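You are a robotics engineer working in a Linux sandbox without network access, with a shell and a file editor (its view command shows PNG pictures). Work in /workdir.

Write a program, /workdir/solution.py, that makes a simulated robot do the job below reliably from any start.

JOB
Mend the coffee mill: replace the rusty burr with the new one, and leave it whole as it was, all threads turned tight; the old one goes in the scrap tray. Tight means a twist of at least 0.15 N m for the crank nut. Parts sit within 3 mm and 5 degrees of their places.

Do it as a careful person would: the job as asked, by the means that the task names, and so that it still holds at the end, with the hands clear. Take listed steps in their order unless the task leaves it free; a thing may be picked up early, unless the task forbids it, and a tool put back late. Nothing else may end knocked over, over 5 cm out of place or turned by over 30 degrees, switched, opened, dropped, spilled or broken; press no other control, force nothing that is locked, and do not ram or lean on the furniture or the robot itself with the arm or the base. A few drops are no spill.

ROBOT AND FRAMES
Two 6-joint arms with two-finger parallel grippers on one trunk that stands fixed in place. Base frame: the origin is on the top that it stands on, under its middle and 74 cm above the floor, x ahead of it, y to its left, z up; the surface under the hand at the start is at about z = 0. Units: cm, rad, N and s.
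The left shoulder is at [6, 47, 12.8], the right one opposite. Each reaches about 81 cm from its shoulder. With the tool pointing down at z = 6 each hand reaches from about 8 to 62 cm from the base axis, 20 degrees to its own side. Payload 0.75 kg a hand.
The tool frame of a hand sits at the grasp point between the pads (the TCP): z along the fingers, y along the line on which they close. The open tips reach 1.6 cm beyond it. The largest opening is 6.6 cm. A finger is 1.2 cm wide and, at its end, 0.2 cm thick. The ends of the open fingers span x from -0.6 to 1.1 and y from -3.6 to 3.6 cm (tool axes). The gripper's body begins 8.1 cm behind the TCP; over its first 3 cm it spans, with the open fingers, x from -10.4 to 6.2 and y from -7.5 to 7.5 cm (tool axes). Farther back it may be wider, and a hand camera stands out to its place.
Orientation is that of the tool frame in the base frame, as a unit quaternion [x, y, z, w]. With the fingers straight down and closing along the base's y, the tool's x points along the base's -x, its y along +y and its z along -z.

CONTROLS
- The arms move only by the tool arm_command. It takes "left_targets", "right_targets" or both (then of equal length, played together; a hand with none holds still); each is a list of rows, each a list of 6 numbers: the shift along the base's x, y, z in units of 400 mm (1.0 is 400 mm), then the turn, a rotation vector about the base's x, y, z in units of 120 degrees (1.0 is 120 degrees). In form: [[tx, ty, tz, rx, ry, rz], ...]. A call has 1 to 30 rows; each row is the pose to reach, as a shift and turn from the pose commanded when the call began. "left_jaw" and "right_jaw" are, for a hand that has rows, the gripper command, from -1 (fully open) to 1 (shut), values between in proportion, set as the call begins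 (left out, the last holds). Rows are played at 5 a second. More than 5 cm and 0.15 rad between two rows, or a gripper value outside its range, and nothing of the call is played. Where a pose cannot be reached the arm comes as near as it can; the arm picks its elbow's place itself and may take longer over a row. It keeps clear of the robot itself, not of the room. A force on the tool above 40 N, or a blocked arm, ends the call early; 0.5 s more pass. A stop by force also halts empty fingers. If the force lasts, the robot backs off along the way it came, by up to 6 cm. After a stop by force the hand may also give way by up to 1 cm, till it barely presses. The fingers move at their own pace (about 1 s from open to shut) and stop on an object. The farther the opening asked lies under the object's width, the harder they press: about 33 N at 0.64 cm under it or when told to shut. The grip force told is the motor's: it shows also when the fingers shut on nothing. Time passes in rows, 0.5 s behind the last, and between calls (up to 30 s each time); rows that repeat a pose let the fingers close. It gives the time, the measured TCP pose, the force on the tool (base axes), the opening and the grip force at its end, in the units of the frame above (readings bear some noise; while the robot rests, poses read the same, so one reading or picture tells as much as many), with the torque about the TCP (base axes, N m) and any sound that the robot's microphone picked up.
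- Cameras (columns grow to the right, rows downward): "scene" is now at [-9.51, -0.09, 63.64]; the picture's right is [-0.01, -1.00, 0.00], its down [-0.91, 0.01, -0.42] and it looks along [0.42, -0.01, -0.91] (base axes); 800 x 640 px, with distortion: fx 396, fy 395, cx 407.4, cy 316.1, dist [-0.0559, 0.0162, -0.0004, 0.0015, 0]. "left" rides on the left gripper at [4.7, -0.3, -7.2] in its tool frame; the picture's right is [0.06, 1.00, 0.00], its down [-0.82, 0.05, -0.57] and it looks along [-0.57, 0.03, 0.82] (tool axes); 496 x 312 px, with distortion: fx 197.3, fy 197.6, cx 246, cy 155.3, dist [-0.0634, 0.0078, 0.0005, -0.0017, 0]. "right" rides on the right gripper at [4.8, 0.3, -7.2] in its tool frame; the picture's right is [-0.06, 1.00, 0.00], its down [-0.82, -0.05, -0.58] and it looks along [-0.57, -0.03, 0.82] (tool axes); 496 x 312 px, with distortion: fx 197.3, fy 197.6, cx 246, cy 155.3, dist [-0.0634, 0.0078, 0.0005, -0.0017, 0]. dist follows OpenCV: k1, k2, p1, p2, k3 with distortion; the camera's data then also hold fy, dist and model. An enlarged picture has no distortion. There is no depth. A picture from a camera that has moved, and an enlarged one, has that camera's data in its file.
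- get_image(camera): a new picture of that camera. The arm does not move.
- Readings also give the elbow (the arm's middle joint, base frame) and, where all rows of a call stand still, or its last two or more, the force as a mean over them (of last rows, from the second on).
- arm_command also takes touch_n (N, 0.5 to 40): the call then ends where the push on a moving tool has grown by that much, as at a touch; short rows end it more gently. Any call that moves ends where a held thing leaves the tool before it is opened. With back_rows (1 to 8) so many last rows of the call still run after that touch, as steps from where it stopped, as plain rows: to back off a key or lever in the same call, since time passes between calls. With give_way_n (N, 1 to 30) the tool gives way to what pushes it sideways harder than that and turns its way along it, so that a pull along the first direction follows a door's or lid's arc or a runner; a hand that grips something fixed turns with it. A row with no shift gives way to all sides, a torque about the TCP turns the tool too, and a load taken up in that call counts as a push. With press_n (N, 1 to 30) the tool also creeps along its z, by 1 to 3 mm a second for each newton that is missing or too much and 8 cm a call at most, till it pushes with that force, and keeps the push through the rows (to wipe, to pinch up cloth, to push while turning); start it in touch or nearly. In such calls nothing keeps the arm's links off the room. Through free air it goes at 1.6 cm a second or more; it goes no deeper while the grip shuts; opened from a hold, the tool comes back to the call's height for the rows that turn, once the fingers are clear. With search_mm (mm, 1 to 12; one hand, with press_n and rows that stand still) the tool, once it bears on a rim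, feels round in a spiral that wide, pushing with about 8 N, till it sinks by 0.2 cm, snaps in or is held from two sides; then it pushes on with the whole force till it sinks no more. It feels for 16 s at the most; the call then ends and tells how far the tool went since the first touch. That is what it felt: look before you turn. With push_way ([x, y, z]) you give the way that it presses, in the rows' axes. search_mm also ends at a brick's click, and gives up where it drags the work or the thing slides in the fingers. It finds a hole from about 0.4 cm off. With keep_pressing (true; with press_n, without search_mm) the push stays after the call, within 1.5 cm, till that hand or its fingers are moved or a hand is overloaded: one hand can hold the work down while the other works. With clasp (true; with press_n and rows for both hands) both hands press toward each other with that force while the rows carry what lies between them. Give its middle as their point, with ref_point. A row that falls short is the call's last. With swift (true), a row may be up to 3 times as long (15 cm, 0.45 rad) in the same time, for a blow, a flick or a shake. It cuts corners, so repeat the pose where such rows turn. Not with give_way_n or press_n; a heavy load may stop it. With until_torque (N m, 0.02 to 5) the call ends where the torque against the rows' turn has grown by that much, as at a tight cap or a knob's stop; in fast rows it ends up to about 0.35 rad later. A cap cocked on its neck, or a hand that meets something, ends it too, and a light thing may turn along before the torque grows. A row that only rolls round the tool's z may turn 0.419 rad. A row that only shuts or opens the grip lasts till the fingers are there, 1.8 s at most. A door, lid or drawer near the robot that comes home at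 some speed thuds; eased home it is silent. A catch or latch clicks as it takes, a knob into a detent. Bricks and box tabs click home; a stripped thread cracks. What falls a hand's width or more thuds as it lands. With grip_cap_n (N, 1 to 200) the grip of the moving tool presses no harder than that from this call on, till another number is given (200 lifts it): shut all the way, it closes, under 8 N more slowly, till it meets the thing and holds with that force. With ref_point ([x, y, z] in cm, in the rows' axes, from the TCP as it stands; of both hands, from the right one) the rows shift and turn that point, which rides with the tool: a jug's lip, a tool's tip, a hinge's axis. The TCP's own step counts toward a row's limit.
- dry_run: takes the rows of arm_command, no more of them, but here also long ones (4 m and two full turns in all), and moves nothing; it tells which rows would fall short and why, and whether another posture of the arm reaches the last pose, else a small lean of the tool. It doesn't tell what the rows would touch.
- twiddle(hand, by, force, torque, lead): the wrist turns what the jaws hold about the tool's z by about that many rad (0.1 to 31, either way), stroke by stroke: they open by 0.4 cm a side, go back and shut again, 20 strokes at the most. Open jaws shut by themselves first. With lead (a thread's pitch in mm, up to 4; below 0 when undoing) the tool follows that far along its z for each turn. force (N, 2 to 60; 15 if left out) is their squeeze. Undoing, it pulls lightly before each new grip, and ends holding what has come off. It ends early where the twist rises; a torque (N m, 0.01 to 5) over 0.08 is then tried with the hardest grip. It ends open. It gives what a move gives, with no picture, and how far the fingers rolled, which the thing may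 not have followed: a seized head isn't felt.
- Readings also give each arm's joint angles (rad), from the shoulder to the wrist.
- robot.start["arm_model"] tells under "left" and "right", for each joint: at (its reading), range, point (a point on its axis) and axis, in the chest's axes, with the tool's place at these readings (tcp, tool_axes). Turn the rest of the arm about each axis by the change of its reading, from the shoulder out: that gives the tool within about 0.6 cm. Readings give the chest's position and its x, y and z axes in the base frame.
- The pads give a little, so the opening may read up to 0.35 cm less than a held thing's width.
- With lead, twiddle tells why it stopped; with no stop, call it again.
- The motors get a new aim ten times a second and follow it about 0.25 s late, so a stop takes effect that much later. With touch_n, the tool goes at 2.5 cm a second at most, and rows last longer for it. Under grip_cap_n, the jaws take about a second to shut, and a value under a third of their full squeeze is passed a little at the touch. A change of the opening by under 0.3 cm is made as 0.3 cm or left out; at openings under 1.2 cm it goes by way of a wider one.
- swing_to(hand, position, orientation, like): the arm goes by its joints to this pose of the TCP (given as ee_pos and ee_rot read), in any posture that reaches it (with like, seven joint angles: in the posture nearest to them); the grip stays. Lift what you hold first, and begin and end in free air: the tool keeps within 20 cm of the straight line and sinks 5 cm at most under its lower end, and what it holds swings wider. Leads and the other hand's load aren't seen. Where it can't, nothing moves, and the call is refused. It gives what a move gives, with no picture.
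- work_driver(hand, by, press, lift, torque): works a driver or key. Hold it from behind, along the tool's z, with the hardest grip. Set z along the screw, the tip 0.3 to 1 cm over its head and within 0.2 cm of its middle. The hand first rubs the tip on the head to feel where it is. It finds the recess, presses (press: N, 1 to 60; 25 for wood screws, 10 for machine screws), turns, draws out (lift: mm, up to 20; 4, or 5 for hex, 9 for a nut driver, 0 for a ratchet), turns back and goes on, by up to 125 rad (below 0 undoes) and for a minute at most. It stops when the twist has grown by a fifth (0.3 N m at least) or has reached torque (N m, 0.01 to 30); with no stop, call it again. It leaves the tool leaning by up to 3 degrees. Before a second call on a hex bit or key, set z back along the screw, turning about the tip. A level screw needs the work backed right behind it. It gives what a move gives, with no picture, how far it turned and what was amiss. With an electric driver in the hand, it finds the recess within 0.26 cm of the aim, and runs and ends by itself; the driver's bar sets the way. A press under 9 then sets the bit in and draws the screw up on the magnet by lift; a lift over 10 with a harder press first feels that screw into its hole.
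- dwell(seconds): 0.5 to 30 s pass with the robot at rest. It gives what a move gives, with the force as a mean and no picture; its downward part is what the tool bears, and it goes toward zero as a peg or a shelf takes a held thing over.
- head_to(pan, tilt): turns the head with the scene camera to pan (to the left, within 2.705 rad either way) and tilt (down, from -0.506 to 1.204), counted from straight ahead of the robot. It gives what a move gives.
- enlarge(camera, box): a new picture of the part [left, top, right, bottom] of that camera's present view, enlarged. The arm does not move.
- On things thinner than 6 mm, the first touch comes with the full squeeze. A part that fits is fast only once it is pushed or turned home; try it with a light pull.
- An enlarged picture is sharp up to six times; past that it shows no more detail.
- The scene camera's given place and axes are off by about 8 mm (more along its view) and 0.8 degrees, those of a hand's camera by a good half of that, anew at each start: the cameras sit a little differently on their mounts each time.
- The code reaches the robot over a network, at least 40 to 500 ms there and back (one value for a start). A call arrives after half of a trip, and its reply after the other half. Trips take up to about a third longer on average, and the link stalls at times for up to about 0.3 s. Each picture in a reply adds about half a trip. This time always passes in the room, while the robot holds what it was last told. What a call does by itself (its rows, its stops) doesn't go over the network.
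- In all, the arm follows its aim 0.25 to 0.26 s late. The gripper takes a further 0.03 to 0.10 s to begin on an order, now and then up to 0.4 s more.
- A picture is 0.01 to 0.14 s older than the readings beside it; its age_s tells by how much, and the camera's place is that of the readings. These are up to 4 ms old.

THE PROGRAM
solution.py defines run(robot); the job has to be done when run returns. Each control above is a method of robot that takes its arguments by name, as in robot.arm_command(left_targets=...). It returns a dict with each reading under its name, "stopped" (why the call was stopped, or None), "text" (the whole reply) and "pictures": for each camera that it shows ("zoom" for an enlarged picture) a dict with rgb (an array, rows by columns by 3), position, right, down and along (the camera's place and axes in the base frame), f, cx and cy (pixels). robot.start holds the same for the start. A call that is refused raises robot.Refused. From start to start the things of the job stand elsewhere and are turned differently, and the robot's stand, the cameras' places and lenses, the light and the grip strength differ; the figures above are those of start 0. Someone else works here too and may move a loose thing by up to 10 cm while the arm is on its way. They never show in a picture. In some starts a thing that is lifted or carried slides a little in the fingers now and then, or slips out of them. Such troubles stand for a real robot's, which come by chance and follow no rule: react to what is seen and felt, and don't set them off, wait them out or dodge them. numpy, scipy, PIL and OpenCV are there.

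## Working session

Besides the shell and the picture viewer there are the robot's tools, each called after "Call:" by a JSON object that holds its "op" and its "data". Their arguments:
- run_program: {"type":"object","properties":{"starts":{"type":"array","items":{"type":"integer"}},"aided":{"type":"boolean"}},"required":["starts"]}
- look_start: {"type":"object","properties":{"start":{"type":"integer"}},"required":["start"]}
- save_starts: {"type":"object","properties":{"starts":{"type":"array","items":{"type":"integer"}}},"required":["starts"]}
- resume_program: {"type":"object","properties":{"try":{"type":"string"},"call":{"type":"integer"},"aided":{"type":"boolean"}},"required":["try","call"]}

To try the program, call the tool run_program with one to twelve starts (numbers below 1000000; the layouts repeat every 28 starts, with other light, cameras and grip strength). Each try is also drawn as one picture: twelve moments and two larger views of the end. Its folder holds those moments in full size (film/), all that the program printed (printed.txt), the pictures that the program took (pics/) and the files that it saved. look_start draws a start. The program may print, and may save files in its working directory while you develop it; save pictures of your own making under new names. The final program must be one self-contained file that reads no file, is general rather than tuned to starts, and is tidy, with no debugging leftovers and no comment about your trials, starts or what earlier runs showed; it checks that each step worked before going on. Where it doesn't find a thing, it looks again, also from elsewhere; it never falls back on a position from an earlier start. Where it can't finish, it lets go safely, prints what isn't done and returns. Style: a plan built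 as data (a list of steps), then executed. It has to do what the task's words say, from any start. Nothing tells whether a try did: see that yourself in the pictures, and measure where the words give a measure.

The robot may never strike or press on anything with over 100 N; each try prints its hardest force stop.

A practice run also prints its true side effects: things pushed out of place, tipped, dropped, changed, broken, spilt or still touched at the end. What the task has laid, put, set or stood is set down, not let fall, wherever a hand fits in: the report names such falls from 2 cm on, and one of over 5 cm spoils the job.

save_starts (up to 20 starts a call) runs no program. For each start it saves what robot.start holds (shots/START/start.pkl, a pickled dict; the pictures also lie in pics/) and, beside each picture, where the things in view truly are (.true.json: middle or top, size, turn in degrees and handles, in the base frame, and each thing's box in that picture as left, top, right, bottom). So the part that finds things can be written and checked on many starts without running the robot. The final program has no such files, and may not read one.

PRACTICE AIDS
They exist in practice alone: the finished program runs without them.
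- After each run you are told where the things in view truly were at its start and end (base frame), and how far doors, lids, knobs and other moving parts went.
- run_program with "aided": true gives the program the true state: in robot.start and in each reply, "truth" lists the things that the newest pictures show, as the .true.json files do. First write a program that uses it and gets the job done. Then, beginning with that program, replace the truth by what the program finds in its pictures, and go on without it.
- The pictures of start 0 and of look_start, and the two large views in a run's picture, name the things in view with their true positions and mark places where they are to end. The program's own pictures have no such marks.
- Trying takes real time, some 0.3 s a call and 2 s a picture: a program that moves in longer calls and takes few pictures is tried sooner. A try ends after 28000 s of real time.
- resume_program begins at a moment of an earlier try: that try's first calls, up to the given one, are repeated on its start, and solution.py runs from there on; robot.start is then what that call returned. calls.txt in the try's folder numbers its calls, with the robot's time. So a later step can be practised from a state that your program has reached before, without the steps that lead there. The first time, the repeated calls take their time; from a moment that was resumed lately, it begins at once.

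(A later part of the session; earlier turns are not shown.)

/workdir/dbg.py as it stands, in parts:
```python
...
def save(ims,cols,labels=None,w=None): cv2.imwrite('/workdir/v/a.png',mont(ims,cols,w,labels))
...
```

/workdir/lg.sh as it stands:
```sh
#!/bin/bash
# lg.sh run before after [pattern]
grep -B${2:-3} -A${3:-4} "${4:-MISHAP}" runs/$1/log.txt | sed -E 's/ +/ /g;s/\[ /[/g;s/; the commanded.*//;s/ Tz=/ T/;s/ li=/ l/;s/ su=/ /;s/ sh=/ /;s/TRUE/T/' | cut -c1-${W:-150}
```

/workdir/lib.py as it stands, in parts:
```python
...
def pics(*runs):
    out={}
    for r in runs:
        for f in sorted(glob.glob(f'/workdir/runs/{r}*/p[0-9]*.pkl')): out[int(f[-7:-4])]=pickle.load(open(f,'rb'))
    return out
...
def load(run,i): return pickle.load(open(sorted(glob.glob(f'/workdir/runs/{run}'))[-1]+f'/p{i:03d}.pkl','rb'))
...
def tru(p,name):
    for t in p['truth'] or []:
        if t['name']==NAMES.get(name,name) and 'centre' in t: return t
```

```bash
cd /workdir; for s in 18 30 31 33 35 38 40; do echo == $s; grep -E "sits|twist|turned" runs/030_start$s/log.txt | tail -n +10| grep -E "sits|twist" | sed -E 's/ +/ /g' | cut -c1-200 | tail -3;  done; sed -n '/STEP 12/,/STEP 15/p' runs/030_start30/log.txt | grep -v "mill l" | sed -E 's/ +/ /g;s/\[ /[/g' | cut -c1-170 | head -70
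```

```text
== 18
 sits -0.04 -0.54
 sits 0.19 -1.25
 twist 0.01 0.28 [0.01 0.26 0.32] 2.3
== 30
 sits -0.09 0.17
 sits 0.16 -1.9
 twist 0.02 0.26 [0.02 0.27 0.3 ] 2.37
== 31
 sits -0.16 -0.19
 sits 0.1 -0.63
 twist 0.01 0.28 [0.01 0.23 0.27 0.32] 2.38
== 33
 sits -0.13 -0.04
 sits 0.05 1.02
 twist 0.02 0.36 [0.02 0.36 0.41] 2.32
== 35
 sits -0.08 0.2
 sits 0.14 -1.34
 twist 0.01 0.32 [0.01 0.33 0.33] 2.41
== 38
 sits -0.03 0.17
 sits 0.01 0.85
 twist 0.02 0.34 [0.02 0.32 0.39] 2.41
== 40
 sits -0.12 0.25
 sits 0.12 -0.83
 twist 0.03 0.26 [0.03 0.29 0.28] 2.32
STEP 12 install crank call=324 t=636 pics=91
 choose left [22.5 20.37 1.85] [-1.75 0. ] 0 0.0 0.0
 p92 l loose crank r5 sh=0.68 sc=1.06 up [22.4 20.23 0.07] y66 TRUE [20.5, 21.3, 1.5] y156 t3 z-0.2
 choose left [22.55 20.23 1.92] [-1.85 0. ] 0 0.0 0.0
 at l c330 t=648 p=[22.57 20.22 1.97] err=[0.02 -0.01 0.06 -0.34 0.02 0.25] F=[-1.3 0.8 -1. ] Tz=-0.01 o=4.0 g=0.0 
 shut l c331 t=649 p=[22.62 20.23 1.99] yaw=-2 F=[0. 1.6 -0.1] Tz=0.02 o=2.18 g=30.2 
 p93 held crank sh=0.61 su=83 [0.29 0.02 1.93] [-2.7 -1.1 112.8] TRUE [20.4, 21.3, 4.4] y156 t3 z2.7
 p94 held crank sh=0.64 su=87 [0.33 -0.04 1.9 ] [-4.1 1. 112.3] TRUE [20.3, 5.2, 20.6] y89 t3 z18.9
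 p96 held crank sh=0.62 su=85 [0.33 -0.04 1.9 ] [-4.1 1.1 112.3] TRUE [19.6, 7.3, 19.1] y88 t4 z17.3
 over l c339 t=663 p=[19.55 4.65 19.6 ] err=[0.03 0.02 -0.09 0.06 -0.08 0. ] F=[-0.8 0.5 -2. ] Tz=-0.05 o=2.18 g=30.0 
 p97 held crank sh=0.61 su=84 [0.33 -0.04 1.9 ] [-4.1 1.1 112.2] TRUE [19.6, 7.3, 18.0] y88 t5 z16.2
 in l c341 t=666 p=[19.5 4.69 18.61] err=[-0.02 0.05 0.42 -0.34 -0.04 -0.07] F=[0.7 -1.2 1.2] Tz=0.0 o=2.18 g=29.9 
 foot [-0.02 0.04 16.75] [-0.03 0.34]
 p98 held crank sh=0.63 su=86 [0.33 -0.04 1.91] [-4.2 1.2 112.2] TRUE [19.6, 7.3, 17.2] y88 t4 z15.4
 in l c343 t=669 p=[19.5 4.67 17.72] err=[-0.02 0.04 -0.08 0.23 0.33 -0.05] F=[-0.3 -3.6 -0.5] Tz=0.01 o=2.18 g=30.1 
 foot [-0.03 0.05 15.86] [0.33 -0.23]
 seat l c344 t=672 p=[19.48 4.72 16.45] err=[-0.03 0.09 0.11 -0.21 0.07 -0.04] F=[-0.1 -2.6 5.5] Tz=0.05 o=2.18 g=29.8 
 p99 see crank sh=0.60 su=96 [19.48 4.92 14.63] [-2.7 -0.1 -3.5] TRUE [19.6, 7.3, 15.9] y87 t5 z14.1
 sits 0.16 -1.9
STEP 13 install nut call=347 t=676 pics=99
 choose left [33.34 10.41 1.9 ] [-0. 0.] 0.0 0.0 0.0
 p100 l loose nut r3 sh=0.80 sc=1.25 up [33.23 10.37 -0.04] y0 TRUE [33.3, 10.4, 0.9] y-69 t0 z0.0
 choose left [33.38 10.37 1.86] [0. 0.] 0.0 0.0 0.0
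 at l c353 t=688 p=[33.34 10.34 1.78] err=[-0.04 -0.03 -0.08 -0.11 -0.03 0. ] F=[0.6 -1.8 -1.6] Tz=0.01 o=4.06 g=0.1 
 shut l c354 t=690 p=[33.36 10.33 1.8 ] yaw=0 F=[-2.7 3.1 -0.2] Tz=0.03 o=2.3 g=30.0 
 p101 held nut sh=0.69 su=50 [0.05 0.01 1.93] [1.1 -0.5 -180. ] TRUE [33.3, 10.4, 3.8] y-68 t0 z3.0
 p102 held nut sh=0.58 su=43 [0.11 -0. 2.14] [-0.3 0.1 -180. ] TRUE [21.6, 5.0, 20.3] y-68 t5 z19.3
 p104 held nut sh=0.62 su=46 [0.08 -0.01 2.2 ] [-1.8 0.8 180. ] TRUE [19.5, 4.9, 18.8] y-68 t3 z17.9
 p105 held nut sh=0.60 su=44 [0.09 0.01 2.19] [-1.7 -0. -180. ] TRUE [19.4, 5.0, 18.7] y-67 t2 z17.8
 over l c373 t=728 p=[19.45 4.82 19.88] err=[-0.05 -0.03 -0.15 0.88 -0.15 0.04] F=[0.1 -0.4 -3.3] Tz=0.0 o=2.3 g=30.2 
 p106 held nut sh=0.62 su=47 [0.09 0.01 2.19] [-1.9 0. -180. ] TRUE [19.5, 5.0, 17.7] y-67 t2 z16.8
 in l c375 t=732 p=[19.53 4.89 18.91] err=[0.04 0.03 0.38 -0.66 0.07 0.13] F=[-0.8 3. -2.4] Tz=-0.05 o=2.3 g=30.4 
 foot [0.03 0.01 16.72] [0.07 0.66]
 p107 see nut sh=0.83 su=75 [19.51 4.9 16.59] [-0.4 0. 0.1] TRUE [19.5, 5.0, 17.5] y-67 t0 z16.6
 nut 0.73 0.75
STEP 14 tighten nut call=378 t=737 pics=107
 p108 see nut sh=0.72 su=65 [19.45 4.85 16.7 ] [0. 0.1 0.2] TRUE [19.5, 5.0, 17.5] y-67 t0 z16.6
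 nut 0.84 0.75
 shut l c383 t=750 p=[19.47 4.88 18.51] yaw=80 F=[2. -5.7 -0.8] Tz=0.08 o=2.43 g=17.0 
 turned l c384 t=755 p=[19.53 4.96 18.47] yaw=-160 F=[0.8 -1. -1.4] Tz=0.08 o=2.37 g=17.6 
 p109 see nut sh=0.77 su=70 [19.46 4.89 16.49] [0. -0.3 0.1] TRUE [19.5, 5.0, 17.4] y48 t0 z16.6
 nut 0.62 0.7
 shut l c388 t=763 p=[19.46 4.88 18.51] yaw=80 F=[1.3 -2.8 -0.6] Tz=-0.03 o=2.43 g=16.9 
 turned l c389 t=768 p=[19.54 4.89 18.44] yaw=-160 F=[2. -7.2 7.7] Tz=0.04 o=2.34 g=17.5 
 p110 see nut sh=0.73 su=65 [19.48 4.86 16.46] [0. 0. 0.1] TRUE [19.5, 5.0, 17.3] y176 t0 z16.5
 nut 0.59 0.59
 shut l c393 t=776 p=[19.49 4.89 18.36] yaw=80 F=[0.9 -3.5 0.6] Tz=0.02 o=2.5 g=17.1 
 turned l c394 t=782 p=[19.47 4.89 18.27] yaw=-160 F=[2.6 -7.4 7.9] Tz=0.05 o=2.5 g=17.2 
 p111 see nut sh=0.77 su=69 [19.46 4.91 16.34] [-0. -0.3 -0. ] TRUE [19.5, 5.0, 17.2] y-62 t0 z16.4
 nut 0.47 0.51
 shut l c398 t=790 p=[19.45 4.91 18.22] yaw=80 F=[-2.8 8.6 -0.8] Tz=-0.02 o=2.5 g=17.3 
 turned l c399 t=795 p=[19.43 4.88 18.16] yaw=-160 F=[1.6 -6.7 7.9] Tz=0.04 o=2.5 g=16.6 
 p112 see nut sh=0.77 su=69 [19.42 4.83 16.37] [0.3 0.4 0. ] TRUE [19.5, 5.0, 17.2] y58 t0 z16.3
 nut 0.5 0.42
 shut l c404 t=805 p=[19.48 4.9 18.14] yaw=80 F=[4.5 -11.8 4.4] Tz=0.0 o=2.34 g=16.9 
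 turned l c405 t=811 p=[19.43 4.87 18.07] yaw=-160 F=[2.2 -11.4 4. ] Tz=0.04 o=2.34 g=17.5 
 p113 see nut sh=0.72 su=65 [19.44 4.87 16.22] [0.1 0.2 0.1] TRUE [19.5, 5.0, 17.1] y178 t0 z16.2
 nut 0.35 0.36
 shut l c409 t=818 p=[19.47 4.95 18.06] yaw=80 F=[-0.5 2. -0.2] Tz=-0.06 o=2.5 g=16.9 
 turned l c410 t=824 p=[19.31 4.83 18.01] yaw=-160 F=[0.9 -6.8 2.7] Tz=0.04 o=2.34 g=17.2 
 p114 see nut sh=0.73 su=66 [19.45 4.87 16.13] [0.1 0. 0. ] TRUE [19.5, 5.0, 17.0] y-47 t0 z16.1
 nut 0.25 0.28
 shut l c415 t=834 p=[19.49 4.96 18.27] yaw=80 F=[1.3 -3.3 -0.6] Tz=0.03 o=2.5 g=17.3 
 turned l c416 t=839 p=[19.53 4.92 18.18] yaw=-160 F=[3.2 -11. 7. ] Tz=0.08 o=2.34 g=17.7 
 p115 see nut sh=0.75 su=68 [19.46 4.86 16.06] [0.2 0. 0.1] TRUE [19.5, 5.0, 16.9] y86 t0 z16.1
 nut 0.19 0.19
 shut l c420 t=847 p=[19.49 4.99 18.16] yaw=80 F=[1.2 -5. 2.9] Tz=0.0 o=2.5 g=17.4 
 turned l c421 t=852 p=[19.5 4.9 18.1] yaw=-160 F=[2.1 -7.8 2.4] Tz=0.03 o=2.34 g=17.3 
 p116 see nut sh=0.80 su=72 [19.47 4.89 15.98] [-0. -0.1 0. ] TRUE [19.5, 5.0, 16.8] y-138 t0 z16.0
 nut 0.11 0.11
```

```bash
cd /workdir && cat > t32.py <<'E'
from lib import *
import sys
for r in sorted(glob.glob('runs/029_*')+glob.glob('runs/030_*')):
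    P=pics(r[5:]);out=[]
    for i,p in P.items():
        if p['tag'].startswith(('install crank','install nut','tighten','finish')):
            t=tru(p,'crank');n=tru(p,'nut')
            if t and t['centre'][2]>15 and t['centre'][2]<16.3 and n: 
                o=f"{t['yaw']:.0f}/{t['tilt']}@{n['foot_top_z'][0]}"
                if not out or out[-1]!=o: out.append(o)
    print(r[5:],*out)
E
python t32.py; sed -n '/STEP 14/,/STEP 15/p' runs/030_start30/log.txt | grep -v "mill l" | sed -E 's/ +/ /g;s/\[ /[/g' | cut -c1-170 | tail -18
```

```text
029_start11 91/5@0.0 91/5@2.9 91/5@19.3 91/5@17.9 91/5@16.7 91/5@16.6 91/5@16.5 91/5@16.4 91/5@16.3 91/5@16.2 91/5@16.1 92/4@16.0 91/1@15.9 90/0@15.9
029_start18
029_start4 92/5@0.0 92/5@3.0 92/5@19.3 92/5@18.0 92/5@16.7 92/5@16.6 92/5@16.5 92/5@16.4 92/5@16.3 92/5@16.2 92/5@16.1 92/4@16.0 91/1@15.9 90/0@15.9
029_start9 92/5@0.0 92/5@2.7 92/5@19.2 92/5@17.8 92/5@16.6 92/5@16.5 92/5@16.4 92/5@16.3 92/5@16.2 92/5@16.1 92/4@16.0 91/1@15.9 90/0@15.9
030_start18 90/5@0.0 90/5@3.0 90/5@19.4 90/5@18.1 90/5@16.6 90/5@16.5 90/5@16.4 90/5@16.3 90/5@16.2 90/5@16.1 90/4@16.0 89/1@15.9 88/0@15.9
030_start29
030_start30 87/5@0.0 87/5@3.0 87/5@19.3 87/5@17.9 87/5@17.8 87/5@16.8 87/5@16.6 86/5@16.5 86/5@16.4 86/5@16.3 86/5@16.2 86/5@16.1 86/4@16.0 85/1@15.9 84/0@15.9
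030_start31 91/5@0.0 91/5@3.1 91/5@19.2 91/5@17.9 91/5@16.7 91/5@16.6 91/5@16.5 91/5@16.4 91/5@16.3 91/5@16.2 91/5@16.1 91/3@16.0 90/0@15.9 89/0@15.9
030_start33 90/5@0.0 90/5@2.9 90/5@19.8 90/5@17.8 90/5@16.6 90/5@16.5 90/5@16.4 90/5@16.3 90/5@16.2 90/5@16.1 90/3@16.0 89/0@15.9 88/0@15.9
030_start35 90/4@0.0 90/4@2.8 90/4@19.3 90/4@18.0 90/4@16.6 90/4@16.5 90/4@16.4 90/4@16.3 90/5@16.2 89/5@16.1 89/3@16.0 88/0@15.9 87/0@15.9
030_start38 89/5@0.0 89/5@3.0 89/5@19.4 89/5@17.9 89/5@16.7 89/5@16.6 89/5@16.5 89/5@16.4 89/5@16.3 89/5@16.2 89/5@16.1 89/3@16.0 88/0@15.9 87/0@15.9
030_start40 90/4@0.0 90/4@3.1 90/4@19.2 90/4@17.9 90/4@16.6 90/4@16.5 90/4@16.4 89/5@16.3 89/5@16.2 89/5@16.1 89/3@16.0 88/0@15.9 87/0@15.9
 turned l c416 t=839 p=[19.53 4.92 18.18] yaw=-160 F=[3.2 -11. 7. ] Tz=0.08 o=2.34 g=17.7 
 p115 see nut sh=0.75 su=68 [19.46 4.86 16.06] [0.2 0. 0.1] TRUE [19.5, 5.0, 16.9] y86 t0 z16.1
 nut 0.19 0.19
 shut l c420 t=847 p=[19.49 4.99 18.16] yaw=80 F=[1.2 -5. 2.9] Tz=0.0 o=2.5 g=17.4 
 turned l c421 t=852 p=[19.5 4.9 18.1] yaw=-160 F=[2.1 -7.8 2.4] Tz=0.03 o=2.34 g=17.3 
 p116 see nut sh=0.80 su=72 [19.47 4.89 15.98] [-0. -0.1 0. ] TRUE [19.5, 5.0, 16.8] y-138 t0 z16.0
 nut 0.11 0.11
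 shut l c425 t=860 p=[19.5 5.02 17.97] yaw=80 F=[3. -8. 7.] Tz=-0.05 o=2.5 g=16.5 
 turned l c426 t=866 p=[19.16 4.77 17.89] yaw=-160 F=[-0.9 -2.9 2.9] Tz=0.04 o=2.37 g=16.4 
 p117 see nut sh=0.79 su=71 [19.46 4.86 15.91] [0.1 0.1 -0. ] TRUE [19.5, 5.0, 16.8] y-3 t0 z15.9
 nut 0.04 0.03
 shut l c430 t=874 p=[19.48 5.01 17.65] yaw=80 F=[0.1 4.2 -0.2] Tz=-0.04 o=2.5 g=17.5 
 turned l c431 t=877 p=[19.71 4.82 17.63] yaw=-15 F=[1.5 -0.9 3.8] Tz=-0.26 o=2.37 g=17.7 stopped in row 9 (left hand): the torque grew by the amount asked; the commanded
 shut l c446 t=904 p=[19.36 4.93 17.95] yaw=-23 F=[-1.1 -1.9 0.4] Tz=0.05 o=2.37 g=29.3 
 twist 0.02 0.26 [0.02 0.27 0.3 ] 2.37
 p118 see nut sh=0.72 su=66 [19.53 4.91 15.69] [-0.1 -0.1 0.1] TRUE [19.5, 5.0, 16.7] y-86 t0 z15.9
 nut -0.18 0.03
STEP 15 finish rusty burr call=451 t=910 pics=118
```

```bash
cd /workdir && for s in 029_start11 029_start4 029_start9 030_start18 030_start30 030_start31 030_start33 030_start35 030_start38 030_start40; do echo == $s; grep -B1 "see crank" runs/$s/log.txt | grep -v "^--" | sed -E 's/ +/ /g;s/\[ /[/g;s/ d=\[[^]]*\]//;s/TRUE \[[^]]*\]//' | paste - - | cut -c1-190; done
```

```text
== 029_start11
 p8 mill r sh=0.86 su=189 at=[19.18 -0.07 -0.02] -0.9  y90 t0 z0.0	 p8 see crank sh=0.32 su=51 [19.17 -0.11 14.58] [-1.8 -0.2 -149.5]  y90 t0 z14.5
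 p9 mill r sh=0.74 su=108 at=[19.22 -0.06 0. ] -0.8  y90 t0 z0.0	 p9 see crank sh=0.38 su=52 [19.22 -0.05 14.39] [1.5 -1.6 -0.5]  y90 t0 z14.5
 p10 mill r sh=0.71 su=103 at=[19.19 0.01 0.01] -1.0  y90 t0 z0.0	 p10 see crank sh=0.47 su=74 [19.11 0.03 14.51] [0.4 -2.4 -3.7]  y90 t0 z14.5
 p36 mill r sh=0.78 su=114 at=[19.11 -0.09 -0. ] -0.9  y90 t0 z0.0	 p36 see crank sh=0.64 su=80 [19.12 -0.13 14.56] [-1.2 0.2 -0.2]  y90 t5 z14.1
 p109 mill r sh=0.76 su=106 at=[19.35 -0.23 0.01] -0.6  y90 t0 z0.0	 p109 see crank sh=0.64 su=80 [19.36 -0.27 14.54] [-0.3 0.4 -0.8]  y91 t5 z14.1
== 029_start4
 p8 mill l sh=0.80 su=179 at=[14.57 5.59 -0.02] 0.1  y90 t0 z0.0	 p8 see crank sh=0.44 su=70 [14.57 5.59 14.53] [0.9 -3.2 0.5]  y90 t0 z14.5
 p34 mill l sh=0.85 su=90 at=[14.45 5.51 0. ] 0.4  y90 t0 z0.0	 p34 see crank sh=0.70 su=111 [14.39 5.53 14.61] [1.5 -0.5 0.1]  y90 t5 z14.1
 p103 mill l sh=0.77 su=110 at=[14.33 5.25 -0. ] 0.6  y90 t0 z0.0	 p103 see crank sh=0.71 su=113 [14.36 5.32 14.59] [-1.7 -2.9 2. ]  y92 t5 z14.1
== 029_start9
 p7 mill l sh=0.83 su=185 at=[15.17 5.07 0. ] -0.2  y90 t0 z0.0	 p7 see crank sh=0.40 su=66 [15.24 5.06 14.49] [-0.9 -2.9 -0.1]  y90 t0 z14.5
 p32 mill l sh=0.81 su=86 at=[15.14 5.12 0.02] -0.1  y90 t0 z0.0	 p32 see crank sh=0.65 su=103 [15.15 5.1 14.57] [-0.5 0.8 -0.1]  y90 t5 z14.1
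 p110 mill l sh=0.79 su=117 at=[14.9 5.1 -0. ] 0.1  y90 t0 z0.0	 p110 see crank sh=0.65 su=103 [14.92 5.13 14.61] [-0.9 -0.8 1.6]  y92 t5 z14.1
== 030_start18
 p7 mill l sh=0.68 su=148 at=[23.85 4.92 -0. ] -0.0  y90 t0 z0.0	 p7 see crank sh=0.37 su=60 [23.94 4.88 14.37] [-0.2 -2.5 0.3]  y90 t0 z14.5
 p8 mill l sh=0.77 su=109 at=[23.86 4.93 0.01] -0.0  y90 t0 z0.0	 p8 see crank sh=0.48 su=74 [23.84 4.95 14.38] [3.7 -3.4 -0.8]  y90 t0 z14.5
 p30 mill l sh=0.71 su=130 at=[23.92 5.03 0.02] -0.1  y90 t0 z0.0	 p30 see crank sh=0.61 su=98 [23.9 5.06 14.66] [-0.2 -0.3 -0.4]  y90 t5 z14.1
 p97 mill l sh=0.80 su=120 at=[23.87 4.95 0.01] -0.0  y90 t0 z0.0	 p97 see crank sh=0.65 su=103 [23.9 4.98 14.67] [-1.5 -0.2 -0.6]  y90 t5 z14.1
== 030_start30
 p7 mill l sh=0.79 su=178 at=[19.4 4.96 0.01] 0.3  y90 t0 z0.0	 p7 see crank sh=0.39 su=63 [19.3 4.92 14.44] [1.1 -2.5 -0.3]  y90 t0 z14.5
 p8 mill l sh=0.78 su=113 at=[19.38 4.97 0.01] 0.2  y90 t0 z0.0	 p8 see crank sh=0.48 su=75 [19.3 4.9 14.43] [0.7 -0.6 -3. ]  y90 t0 z14.5
 p28 mill l sh=0.76 su=114 at=[19.42 5. 0.02] 0.2  y90 t0 z0.0	 p28 see crank sh=0.62 su=99 [19.43 4.99 14.6 ] [-1.1 0.8 0. ]  y90 t5 z14.1
 p99 mill l sh=0.82 su=118 at=[19.44 4.92 0.01] 0.1  y90 t0 z0.0	 p99 see crank sh=0.60 su=96 [19.48 4.92 14.63] [-2.7 -0.1 -3.5]  y87 t5 z14.1
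== 030_start31
 p7 mill l sh=0.82 su=176 at=[19.3 4.79 0. ] -0.0  y90 t0 z0.0	 p7 see crank sh=0.44 su=72 [19.34 4.8 14.33] [-0.6 -3.6 0. ]  y90 t0 z14.5
 p28 mill l sh=0.85 su=92 at=[19.41 4.89 0.03] -0.1  y90 t0 z0.0	 p28 see crank sh=0.69 su=110 [19.39 4.85 14.55] [0.8 0.8 0.3]  y90 t5 z14.1
 p95 mill l sh=0.87 su=127 at=[19.44 4.7 -0. ] -0.1  y90 t0 z0.0	 p95 see crank sh=0.68 su=106 [19.48 4.75 14.56] [-2. -2.4 0.8]  y91 t5 z14.1
== 030_start33
 p7 mill r sh=0.85 su=196 at=[19.16 0.53 -0. ] -0.6  y90 t0 z0.0	 p7 see crank sh=0.32 su=50 [19.16 0.49 14.64] [-1.2 -0.5 -149.2]  y90 t0 z14.5
 p8 mill r sh=0.74 su=108 at=[19.18 0.53 0.01] -0.5  y90 t0 z0.0	 p8 see crank sh=0.39 su=56 [19.13 0.5 14.52] [2. -1.2 -0.3]  y90 t0 z14.5
 p9 mill r sh=0.74 su=136 at=[19.16 0.57 -0.01] -0.6  y90 t0 z0.0	 p9 see crank sh=0.43 su=68 [19.04 0.54 14.59] [0.5 0.3 -4.4]  y90 t0 z14.5
 p32 mill r sh=0.79 su=115 at=[19.31 0.47 0.02] -0.5  y90 t0 z0.0	 p32 see crank sh=0.68 su=86 [19.36 0.45 14.55] [-2.2 -0.3 -1.4]  y90 t5 z14.1
 p111 mill r sh=0.71 su=100 at=[19.43 0.37 0. ] -0.4  y90 t0 z0.0	 p111 see crank sh=0.66 su=84 [19.45 0.33 14.52] [-0.6 0.3 -1.7]  y90 t5 z14.1
== 030_start35
 p7 mill l sh=0.79 su=180 at=[20.19 5.26 0.01] 0.1  y90 t0 z0.0	 p7 see crank sh=0.42 su=68 [20.24 5.16 14.38] [-0.9 -1.4 -0.3]  y90 t0 z14.5
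 p29 mill l sh=0.77 su=115 at=[20.18 5.28 0.01] 0.3  y90 t0 z0.0	 p29 see crank sh=0.65 su=103 [20.16 5.29 14.61] [0.5 -0.2 -0.2]  y90 t5 z14.1
 p97 mill l sh=0.81 su=117 at=[20.2 5.11 0. ] 0.2  y90 t0 z0.0	 p97 see crank sh=0.66 su=105 [20.24 5.14 14.61] [-2.8 -0.8 -0.1]  y90 t4 z14.1
== 030_start38
 p7 mill r sh=0.81 su=184 at=[13.36 0.18 -0.01] -2.0  y90 t0 z0.0	 p7 see crank sh=0.31 su=49 [13.35 0.12 14.72] [-1.4 -0.8 -150.9]  y90 t0 z14.5
 p8 mill r sh=0.74 su=108 at=[13.35 0.17 0. ] -1.9  y90 t0 z0.0	 p8 see crank sh=0.38 su=54 [13.37 0.16 14.38] [-2.8 -0.2 -4.5]  y90 t0 z14.5
 p9 mill r sh=0.68 su=99 at=[13.37 0.15 -0. ] -1.9  y90 t0 z0.0	 p9 see crank sh=0.42 su=66 [13.22 0.09 14.64] [1.1 1.2 -5.9]  y90 t0 z14.5
 p32 mill r sh=0.70 su=76 at=[13.75 0.11 0. ] -1.4  y90 t0 z0.0	 p32 see crank sh=0.64 su=81 [13.77 0.08 14.57] [-1.2 0.1 -2.7]  y90 t5 z14.1
 p95 mill r sh=0.77 su=108 at=[14.13 0.03 -0. ] -0.9  y90 t0 z0.0	 p95 see crank sh=0.63 su=79 [14.19 0.02 14.48] [-1.3 0.2 -2.6]  y89 t5 z14.1
== 030_start40
 p7 mill l sh=0.79 su=178 at=[14.53 4.38 0.02] -1.2  y90 t0 z0.0	 p7 see crank sh=0.43 su=69 [14.49 4.37 14.46] [-0.5 -2.8 -2.1]  y90 t0 z14.5
 p33 mill l sh=0.86 su=128 at=[14.39 4.45 0.02] -0.9  y90 t0 z0.0	 p33 see crank sh=0.72 su=115 [14.39 4.41 14.55] [-0. 0.9 -0.8]  y90 t5 z14.1
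 p101 mill l sh=0.75 su=106 at=[14.37 4.56 0.01] -1.1  y90 t0 z0.0	 p101 see crank sh=0.69 su=109 [14.41 4.58 14.6 ] [-2.2 -1. -1.4]  y90 t4 z14.1
```

```bash
cd /workdir && sed -E 's/ +/ /g;s/\[ /[/g;s/; the commanded.*//' runs/030_start29/log.txt | cut -c1-150 | sed -n '1,60p' | grep -v " mill "; echo ...; W=160 ./lg.sh 030_start29 6 22 "held thing left" | grep -v " mill " | head -50
```

```text
STEP 0 survey new burr call=2 t=2 pics=0
 p7 see crank sh=0.36 su=57 [14.38 -4.93 14.45] [-1.2 0.1 -150.4] TRUE [14.5, -2.8, 16.0] y90 t0 z14.5
 p8 see crank sh=0.43 su=59 [14.38 -4.96 14.45] [1.4 -1.6 0.6] TRUE [14.5, -2.8, 16.0] y90 t0 z14.5
 new [(46.0, 48.0, 0.0022)]
 p10 s loose new burr r6 sh=0.15 sc=0.10 up [47.38 54.72 0.02] y9 TRUE [20.1, -49.4, 1.5] y-177 t0 z0.0
 p11 s loose new burr r14 sh=0.30 sc=0.31 up [19.76 -47.45 0. ] y1 TRUE [20.1, -49.4, 1.5] y-177 t0 z0.0
 p12 s loose new burr r14 sh=0.16 sc=0.14 up [37.88 -24.27 0.01] y-7 TRUE [20.1, -49.4, 1.5] y-177 t0 z0.0
 p13 s loose new burr r14 sh=0.31 sc=0.31 up [26.07 25.18 -0.01] y8 TRUE [20.1, -49.4, 1.5] y-177 t0 z0.0
 p14 s loose new burr r14 sh=0.33 sc=0.33 up [25.93 26.54 -0.03] y8 TRUE [20.1, -49.4, 1.5] y-177 t0 z0.0
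 p15 s loose new burr r14 sh=0.38 sc=0.46 up [19.01 -47.45 -0.01] y15 TRUE [20.1, -49.4, 1.5] y-177 t0 z0.0
 p16 s loose new burr r14 sh=0.32 sc=0.35 up [3.96 -0.71 -0.05] y-6 TRUE [20.1, -49.4, 1.5] y-177 t0 z0.0
 p17 s loose new burr r14 sh=0.35 sc=0.41 up [1.41 3.84 -0.04] y15 TRUE [20.1, -49.4, 1.5] y-177 t0 z0.0
 p18 s loose new burr r14 sh=0.19 sc=0.18 up [2.17 48.91 -0.01] y-9 TRUE [20.1, -49.4, 1.5] y-177 t0 z0.0
 p19 l loose new burr r14 sh=0.12 sc=0.04 up [35.38 -3.2 0.06] y-6 TRUE [20.1, -49.4, 1.5] y-177 t0 z0.0
 p20 r loose new burr r14 sh=0.33 sc=0.37 up [23. -26.9 0.02] y-12 TRUE [20.1, -49.4, 1.5] y-177 t0 z0.0
 MISHAP the new burr is not to be seen
 p28 see crank sh=0.41 su=52 [14.38 -4.77 14.24] [0.1 -0.7 -1.2] TRUE [14.5, -2.8, 16.0] y90 t0 z14.5
 new []
 p30 s loose new burr r14 sh=0.32 sc=0.25 up [26.43 -37.47 -0.02] y12 TRUE [20.1, -49.4, 1.5] y-177 t0 z0.0
 p31 s loose new burr r14 sh=0.16 sc=0.14 up [37.88 -24.15 0. ] y7 TRUE [20.1, -49.4, 1.5] y-177 t0 z0.0
 p32 s loose new burr r14 sh=0.28 sc=0.27 up [25.85 25.26 0.01] y12 TRUE [20.1, -49.4, 1.5] y-177 t0 z0.0
 p33 s loose new burr r14 sh=0.32 sc=0.31 up [25.95 25.47 -0.03] y11 TRUE [20.1, -49.4, 1.5] y-177 t0 z0.0
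 p34 s loose new burr r14 sh=0.40 sc=0.46 up [18.9 -47.2 -0.05] y-8 TRUE [20.1, -49.4, 1.5] y-177 t0 z0.0
 p35 s loose new burr r14 sh=0.30 sc=0.32 up [3.96 -0.4 -0.01] y5 TRUE [20.1, -49.4, 1.5] y-177 t0 z0.0
 p36 s loose new burr r14 sh=0.35 sc=0.41 up [1.42 3.97 -0.01] y-15 TRUE [20.1, -49.4, 1.5] y-177 t0 z0.0
 p37 s loose new burr r14 sh=0.15 sc=0.16 up [2.59 48.97 0.03] y-6 TRUE [20.1, -49.4, 1.5] y-177 t0 z0.0
 p38 l loose new burr NONE TRUE [20.1, -49.4, 1.5] y-177 t0 z0.0
 p39 r loose new burr r14 sh=0.36 sc=0.41 up [23.33 -27.02 -0.02] y-13 TRUE [20.1, -49.4, 1.5] y-177 t0 z0.0
 MISHAP the new burr is not to be seen
 p47 see crank sh=0.34 su=55 [14.37 -4.85 14.7 ] [-0.8 -0. -157.1] TRUE [14.5, -2.8, 16.0] y90 t0 z14.5
 p48 see crank sh=0.49 su=66 [14.36 -4.79 14.49] [-0.5 -3. -0.3] TRUE [14.5, -2.8, 16.0] y90 t0 z14.5
 new []
 p50 s loose new burr r14 sh=0.43 sc=0.50 up [19.69 -49.5 0.03] y6 TRUE [20.1, -49.4, 1.5] y-177 t0 z0.0
 p51 s loose new burr r14 sh=0.16 sc=0.15 up [37.88 -24.1 0.01] y-12 TRUE [20.1, -49.4, 1.5] y-177 t0 z0.0
 p52 s loose new burr r14 sh=0.31 sc=0.29 up [26.07 25.36 -0.01] y9 TRUE [20.1, -49.4, 1.5] y-177 t0 z0.0
 p53 s loose new burr r14 sh=0.33 sc=0.32 up [25.92 26.72 -0. ] y11 TRUE [20.1, -49.4, 1.5] y-177 t0 z0.0
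 p54 s loose new burr r14 sh=0.84 sc=1.00 up [19.55 -49.59 0.27] y2 TRUE [20.1, -49.4, 1.5] y-177 t0 z0.0
 TEXT 98 right hand would fall short: row 13 (row 13: the arm would meet the robot's body; short by 1.3 cm and 0.0 rad; no clear posture reaches the l
...
 p78 r loose crank r4 0.70 sc=1.09 up [9.53 -20.22 -0.18] y-67 T [11.9, -19.5, 1.5] y22 t3 z-0.2
STEP 4 park ring call=211 t=351 pics=78
 p79 see ring 0.72 81 [14.32 -4.82 13.42] [0.1 0.1 0.5] T [14.5, -5.1, 14.0] y90 t0 z13.5
 at r c215 t=360 p=[14.37 -4.8 15.19] err=[-0.06 -0.05 -0. -0.17 0.04 0.11] F=[0.9 3.1 0.2] T-0.01 o=5.38 g=0.0 
 shut r c216 t=361 p=[14.37 -4.8 15.19] yaw=1 F=[-0.3 3.3 1.2] T-0.03 o=3.7 g=32.7 
 MISHAP stopped in row 8 (right hand): the held thing left the tool
 p81 see ring 0.72 81 [14.37 -4.73 13.49] [0.3 -0. 0.2] T [14.6, -5.0, 14.0] y90 t0 z13.5
 at r c228 t=383 p=[14.48 -4.61 15.29] err=[0.04 0.13 0.09 0.18 -0.18 0.18] F=[2.4 9. 3.1] T-0.01 o=5.41 g=0.1 
 shut r c229 t=385 p=[14.52 -4.7 15.26] yaw=0 F=[0.4 1.2 -0.1] T0.0 o=3.7 g=33.1 
 p82 held ring 0.76 77 [0.22 -0. 1.79] [-0.4 0.3 177.5] T [14.4, -5.2, 19.4] y93 t0 z18.9
 choose right [19.81 -20. 1.79] [-0. 0.47] 16.17 16.17 16.17
 p84 held ring 0.77 79 [0.22 -0. 1.8 ] [-0.3 0.2 177.6] T [19.9, -20.0, 3.2] y92 t1 z2.6
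 down r c237 t=396 p=[19.92 -19.84 1.76] err=[0.11 0.16 -0.04 0.46 -0.2 0.01] F=[-1.3 -1. 1.8] T-0.03 o=3.7 g=32.8 
 p85 r loose ring r2 0.85 sc=1.18 up [19.72 -19.83 0.05] y2 T [20.0, -20.0, 0.5] y92 t0 z0.0
STEP 5 park sleeve call=240 t=398 pics=85
 p86 see sleeve 0.81 103 [14.24 -4.81 11.84] [0.1 0.2 0.2] T [14.5, -5.1, 12.6] y90 t0 z11.7
 at r c244 t=406 p=[14.43 -4.64 13.81] err=[0.01 0.1 0.08 0.16 0.05 -0.04] F=[0.8 5.9 0.4] T0.02 o=3.39 g=0.1 
 shut r c245 t=408 p=[14.44 -4.71 13.82] yaw=-0 F=[0.7 4.7 1.9] T0.02 o=1.68 g=33.5 
 p87 held sleeve 0.75 70 [0.15 -0. 2.12] [0.5 0.3 180. ] T [14.4, -5.1, 19.8] y90 t0 z18.8
 choose right [26.17 -17.61 2.12] [0. 0.55] 17.4 17.4 17.4
 p89 held sleeve 0.70 65 [0.15 -0. 2.13] [0.5 0.2 180. ] T [26.3, -17.6, 3.6] y90 t1 z2.7
 down r c253 t=420 p=[26.21 -17.49 2.12] err=[0.04 0.11 -0. 0.3 -0.15 -0.07] F=[3.3 4.9 8.8] T0.01 o=1.68 g=33.0 
 p90 r loose sleeve r2 0.91 sc=1.13 up [26.07 -17.46 -0.01] y-0 T [26.3, -17.6, 0.9] y90 t0 z0.0
STEP 6 park hopper call=256 t=423 pics=90
```

```bash
cd /workdir && sed -E 's/ +/ /g;s/\[ /[/g;s/; the commanded.*//' runs/030_start29/log.txt | grep -v " mill " | sed -n '/p54 s/,/STEP 1 /p' | cut -c1-230 | head; sed -E 's/ +/ /g;s/\[ /[/g;s/; the commanded.*//' runs/030_start29/log.txt | grep -v " mill " | sed -n '/STEP 7/,/MISHAP/p' | cut -c1-210 | awk 'NR<22 || /MISHAP|choose/'; python - <<'E'
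from lib import *
ims=[]
for i in (2,11,15,54):
    p=load('030_start29',i);ims.append(cv2.resize(p['rgb'][...,::-1],(700,560)))
save(ims,2)
E
```

```text
 p54 s loose new burr r14 sh=0.84 sc=1.00 up [19.55 -49.59 0.27] y2 TRUE [20.1, -49.4, 1.5] y-177 t0 z0.0
 TEXT 98 right hand would fall short: row 13 (row 13: the arm would meet the robot's body; short by 1.3 cm and 0.0 rad; no clear posture reaches the last pose from here; it does with the tool turned by [-0.209
 TEXT 99 right hand would fall short: row 13 (row 13: the arm would meet the robot's body; short by 1.7 cm and 0.0 rad; no clear posture reaches the last pose from here; it does with the tool turned by [-0.087
 TEXT 100 right hand would fall short: row 12, 13 (row 12: the arm would meet the robot's body; short by 3.0 cm and 0.0 rad; no clear posture reaches the last pose from here)
 TEXT 101 right hand would fall short: row 10, 11, 12, 13 (row 10: the arm would meet the robot's body; short by 1.6 cm and 0.07 rad; no clear posture reaches the last pose from here)
 TEXT 102 right hand would fall short: row 10, 11, 12, 13 (row 10: the arm would meet the robot's body; short by 1.7 cm and 0.07 rad; no clear posture reaches the last pose from here)
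 TEXT 103 right hand would fall short: row 14, 15, 16, 17 (row 14: the arm would meet the robot's body; short by 1.7 cm and 0.105 rad; no clear posture reaches the last pose from here)
 TEXT 104 right hand would fall short: row 14, 15, 16, 17 (row 14: the arm would meet the robot's body; short by 1.6 cm and 0.105 rad; no clear posture reaches the last pose from here)
 TEXT 105 right hand would fall short: row 10, 11 (row 10: the arm would meet the robot's body; short by 1.6 cm and 0.14 rad; no clear posture reaches the last pose from here)
 TEXT 106 right hand would fall short: row 10, 11 (row 10: the arm would meet the robot's body; short by 1.5 cm and 0.14 rad; no clear posture reaches the last pose from here)
STEP 7 scrap rusty burr call=272 t=448 pics=95
 p97 see rusty burr sh=0.60 su=71 [14.27 -4.81 7.41] [0.1 -0. 0.2] TRUE [14.5, -5.1, 8.8] y90 t0 z7.3
 at r c278 t=460 p=[14.44 -4.63 11. ] err=[0.02 0.11 -0.03 0.16 0.01 0.05] F=[1.3 6.5 2.2] Tz=0.02 o=3.34 g=0.0 
 shut r c279 t=461 p=[14.46 -4.73 10.99] yaw=0 F=[1.5 5.9 1. ] Tz=0.0 o=1.71 g=33.1 
 p98 held rusty burr sh=0.57 su=58 [0.12 0.01 3.85] [-0.8 -0.3 -180. ] TRUE [14.4, -5.2, 20.5] y90 t0 z19.0
 choose right [27.67 0.02 3.85] [0. 0.89] 15.21 15.21 15.21
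 p100 held rusty burr sh=0.58 su=60 [0.14 0.02 3.84] [-1. -0.5 -180. ] TRUE [27.8, -0.2, 4.1] y90 t1 z2.5
 down r c287 t=473 p=[27.73 0.01 3.64] err=[0.06 -0.01 -0.2 0.05 -0.22 -0.1 ] F=[-0.9 -3.3 -2.6] Tz=0.04 o=1.71 g=33.0 
 p101 r loose rusty burr r2 sh=0.66 sc=1.15 up [27.5 -0.02 0.05] y0 TRUE [27.8, -0.2, 1.5] y90 t0 z0.0
 choose left [27.8 0.23 3.75] [-0. 0.] 0.0 0.0 0.0
 p102 l loose rusty burr r3 sh=0.60 sc=1.09 up [27.54 0.31 0.14] y-0 TRUE [27.8, -0.2, 1.5] y90 t0 z0.0
 choose left [27.69 0.31 3.89] [0. 0.] 0.0 0.0 0.0
 at l c297 t=488 p=[27.76 0.24 3.92] err=[0.07 -0.07 0.03 0.06 -0.08 -0.13] F=[4.6 -8. 1.3] Tz=-0.01 o=3.39 g=0.1 
 shut l c298 t=490 p=[27.75 0.25 3.92] yaw=-0 F=[4.8 -7.6 0.3] Tz=0.02 o=1.71 g=33.3 
 p103 held rusty burr sh=0.50 su=51 [0.09 -0.01 4.04] [-0.9 0.3 180. ] TRUE [27.7, -0.1, 4.3] y90 t0 z2.8
 choose left [30.56 28.08 4.44] [-0. 0.97] 0.0 0.0 0.0
 p104 held rusty burr sh=0.52 su=53 [0.14 0.01 4.17] [-1.7 -0.2 180. ] TRUE [30.8, 27.7, 4.6] y95 t1 z3.1
 down l c305 t=499 p=[30.63 28.02 4.41] err=[0.09 -0.08 -0.16 -0.22 -0.29 -0.12] F=[0.4 -0.4 -1.9] Tz=-0.01 o=1.7 g=33.1 
 p105 l loose rusty burr r2 sh=0.42 sc=0.60 up [30.54 28.09 -0.26] y0 TRUE [31.1, 27.6, 1.9] y95 t0 z0.4
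 choose left [30.69 28.09 3.75] [-0. 0.] 0.0 0.0 0.0
 p107 l loose rusty burr r3 sh=0.27 sc=0.31 up [27.45 25.04 0.07] y-0 TRUE [27.0, 24.2, 1.9] y96 t0 z0.4
 choose left [28.09 25.46 5.75] [0. 0.] 0.0 0.0 0.0
 choose left [26.61 24.69 5.75] [-0. 0.] 0.0 0.0 0.0
 choose left [25.81 24.58 5.75] [0. 0.] 0.0 0.0 0.0
 choose left [26.97 25.1 5.75] [0. 0.] 0.0 0.0 0.0
 choose left [26.42 24.44 5.75] [0. 0.] 0.0 0.0 0.0
 choose left [27.05 25.34 5.75] [-0. 0.] 0.0 0.0 0.0
 choose none left
 choose none right
 MISHAP the rusty burr is out of reach
```

View /workdir/v/a.png

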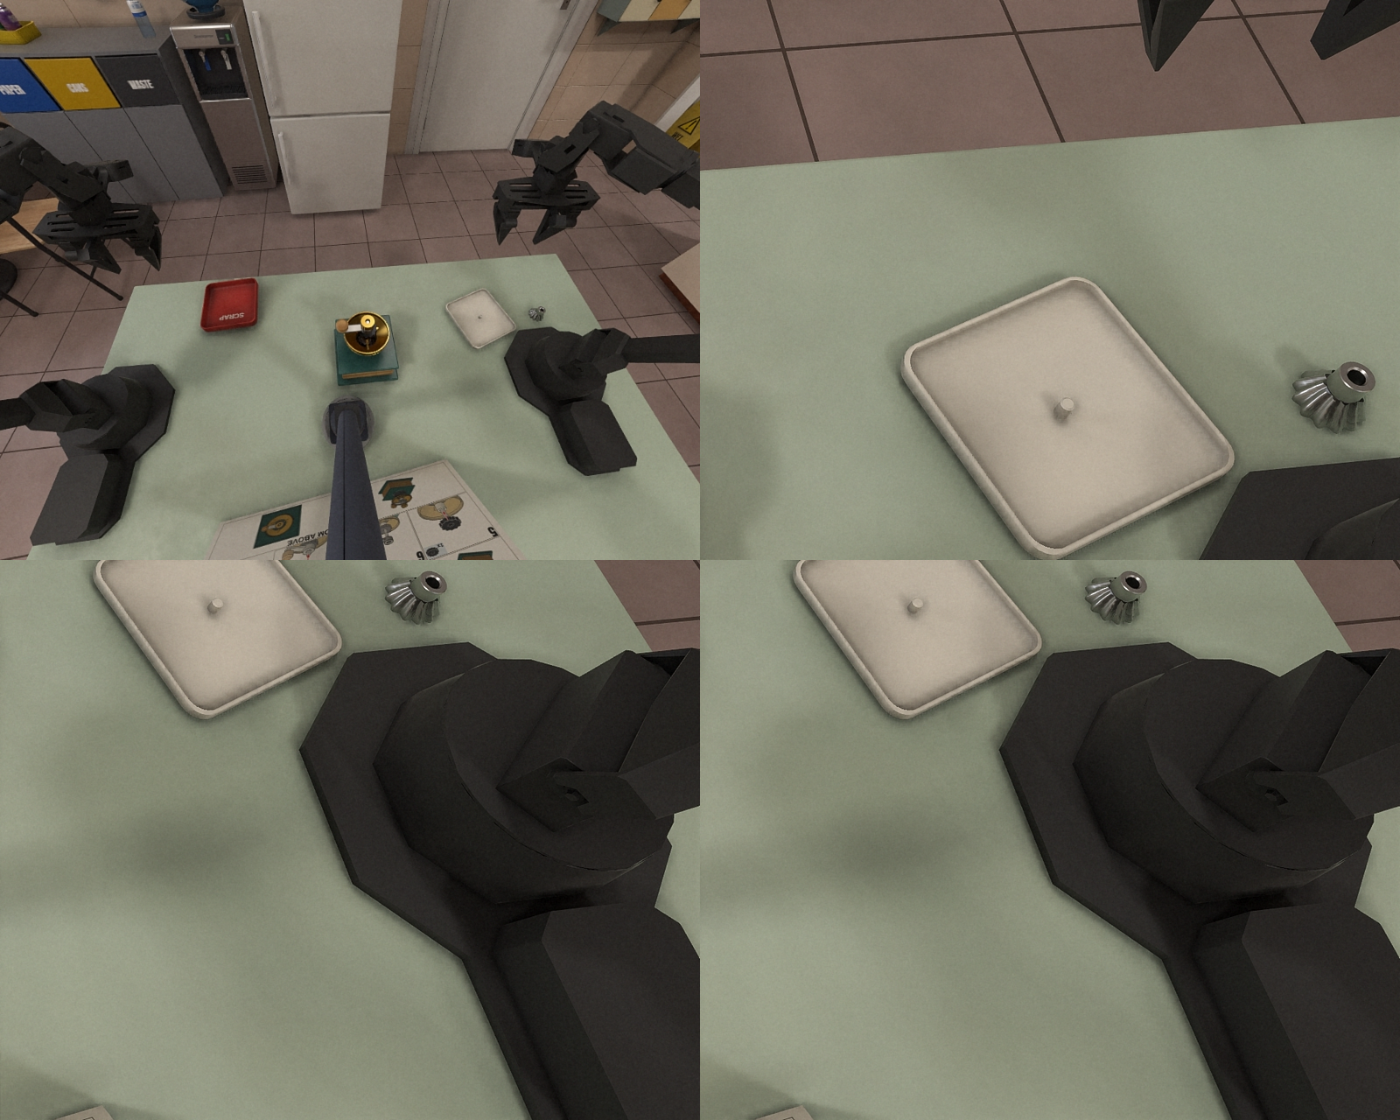

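```bash
cd /workdir && sed -E 's/ +/ /g;s/\[ /[/g;s/; the commanded.*//' runs/030_start29/log.txt | grep -v " mill \|TEXT" | sed -n '/p107 l/,/MISHAP/p' | cut -c1-130 | head -30; python - <<'E'
from lib import *
ims=[]
for i in (105,107,108,110,111,112):
    p=load('030_start29',i);ims.append(cv2.resize(p['rgb'][...,::-1],(500,330)))
save(ims,3)
E
```

```text
 p107 l loose rusty burr r3 sh=0.27 sc=0.31 up [27.45 25.04 0.07] y-0 TRUE [27.0, 24.2, 1.9] y96 t0 z0.4
 p108 l loose rusty burr r13 sh=0.25 sc=0.26 up [34.04 33.19 -0.04] y0 TRUE [27.0, 24.2, 1.9] y96 t0 z0.4
 new [(44.0, -54.0, 0.0179), (45.0, 56.0, 0.0094), (30.0, 26.0, 0.0082)]
 p110 s loose rusty burr r6 sh=0.41 sc=0.53 next=0.36 (112, 0) [45.96 -58.02 1.93] y-67 TRUE [27.0, 24.2, 1.9] y96 t0 z0.4
 p111 s loose rusty burr r6 sh=0.40 sc=0.52 next=0.30 (112, 0) [47.54 58.53 1.9 ] y-114 TRUE [27.0, 24.2, 1.9] y96 t0 z0.4
 p112 s loose rusty burr r6 sh=0.57 sc=0.74 next=0.49 (112, 0) [26.6 24.53 1.96] y125 TRUE [27.0, 24.2, 1.9] y96 t0 z0.4
 choose left [28.09 25.46 5.75] [0. 0.] 0.0 0.0 0.0
 p113 l loose rusty burr r4 sh=0.55 sc=0.68 next=0.51 up [26.46 24.69 0.47] y0 TRUE [27.0, 24.2, 1.9] y96 t0 z0.4
 choose left [26.61 24.69 5.75] [-0. 0.] 0.0 0.0 0.0
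 p114 l loose rusty burr r4 sh=0.42 sc=0.64 next=0.56 (180, 0) [25.66 24.58 2.99] y-0 TRUE [27.0, 24.2, 1.9] y96 t0 z0.4
 choose left [25.81 24.58 5.75] [0. 0.] 0.0 0.0 0.0
 p115 l loose rusty burr r4 sh=0.45 sc=0.55 next=0.47 (112, 0) [26.06 24.33 2.03] y-165 TRUE [27.0, 24.2, 1.9] y96 t0 z0.4
 p116 l loose rusty burr r14 sh=0.46 sc=0.57 next=0.44 (112, 0) [25.68 26.25 1.81] y44 TRUE [27.0, 24.2, 1.9] y96 t0 z0.4
 choose left [26.97 25.1 5.75] [0. 0.] 0.0 0.0 0.0
 p117 l loose rusty burr r4 sh=0.39 sc=0.50 next=0.44 (112, 0) [25.74 26.17 1.75] y46 TRUE [27.0, 24.2, 1.9] y96 t0 z0.4
 p118 l loose rusty burr r14 sh=0.51 sc=0.60 next=0.40 (112, 0) [26.36 26.06 1.89] y-3 TRUE [27.0, 24.2, 1.9] y96 t0 z0.4
 choose left [26.42 24.44 5.75] [0. 0.] 0.0 0.0 0.0
 p119 l loose rusty burr r4 sh=0.46 sc=0.55 next=0.34 (112, 0) [26.07 24.36 1.99] y-166 TRUE [27.0, 24.2, 1.9] y96 t0 z0.4
 p120 l loose rusty burr r14 sh=0.45 sc=0.60 next=0.43 (112, 0) [25.45 26.05 1.93] y64 TRUE [27.0, 24.2, 1.9] y96 t0 z0.4
 choose left [27.05 25.34 5.75] [-0. 0.] 0.0 0.0 0.0
 p121 l loose rusty burr r4 sh=0.46 sc=0.52 next=0.17 (112, 0) [26.39 26.02 1.77] y-3 TRUE [27.0, 24.2, 1.9] y96 t0 z0.4
 p122 l loose rusty burr r14 sh=0.43 sc=0.52 next=0.51 (180, 0) [25.54 24.44 3.06] y-0 TRUE [27.0, 24.2, 1.9] y96 t0 z0.4
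 new [(44.0, -55.0, 0.0169)]
 p124 s loose rusty burr r6 sh=0.41 sc=0.54 next=0.36 (112, 0) [46.03 -58.12 1.87] y-67 TRUE [27.0, 24.2, 1.9] y96 t0 z0.4
 p125 s loose rusty burr r14 sh=0.36 sc=0.38 next=0.30 (112, 0) [44.61 -42.93 1.92] y102 TRUE [27.0, 24.2, 1.9] y96 t0 z0.4
 p126 s loose rusty burr r14 sh=0.42 sc=0.47 next=0.23 (112, 0) [40.66 -25.37 1.88] y179 TRUE [27.0, 24.2, 1.9] y96 t0 z0.4
 p127 s loose rusty burr r14 sh=0.41 sc=0.41 next=0.40 (180, 0) [24.57 21.84 3. ] y-0 TRUE [27.0, 24.2, 1.9] y96 t0 z0.4
 p128 s loose rusty burr r14 sh=0.46 sc=0.45 next=0.45 up [26.05 22.84 0.04] y0 TRUE [27.0, 24.2, 1.9] y96 t0 z0.4
 p129 s loose rusty burr r14 sh=0.48 sc=0.53 next=0.51 (180, 0) [12.95 -30.64 3.01] y-0 TRUE [27.0, 24.2, 1.9] y96 t0 z0.4
 p130 s loose rusty burr r14 sh=0.33 sc=0.37 (112, 0) [-1.82 -2.22 1.96] y-75 TRUE [27.0, 24.2, 1.9] y96 t0 z0.4
```

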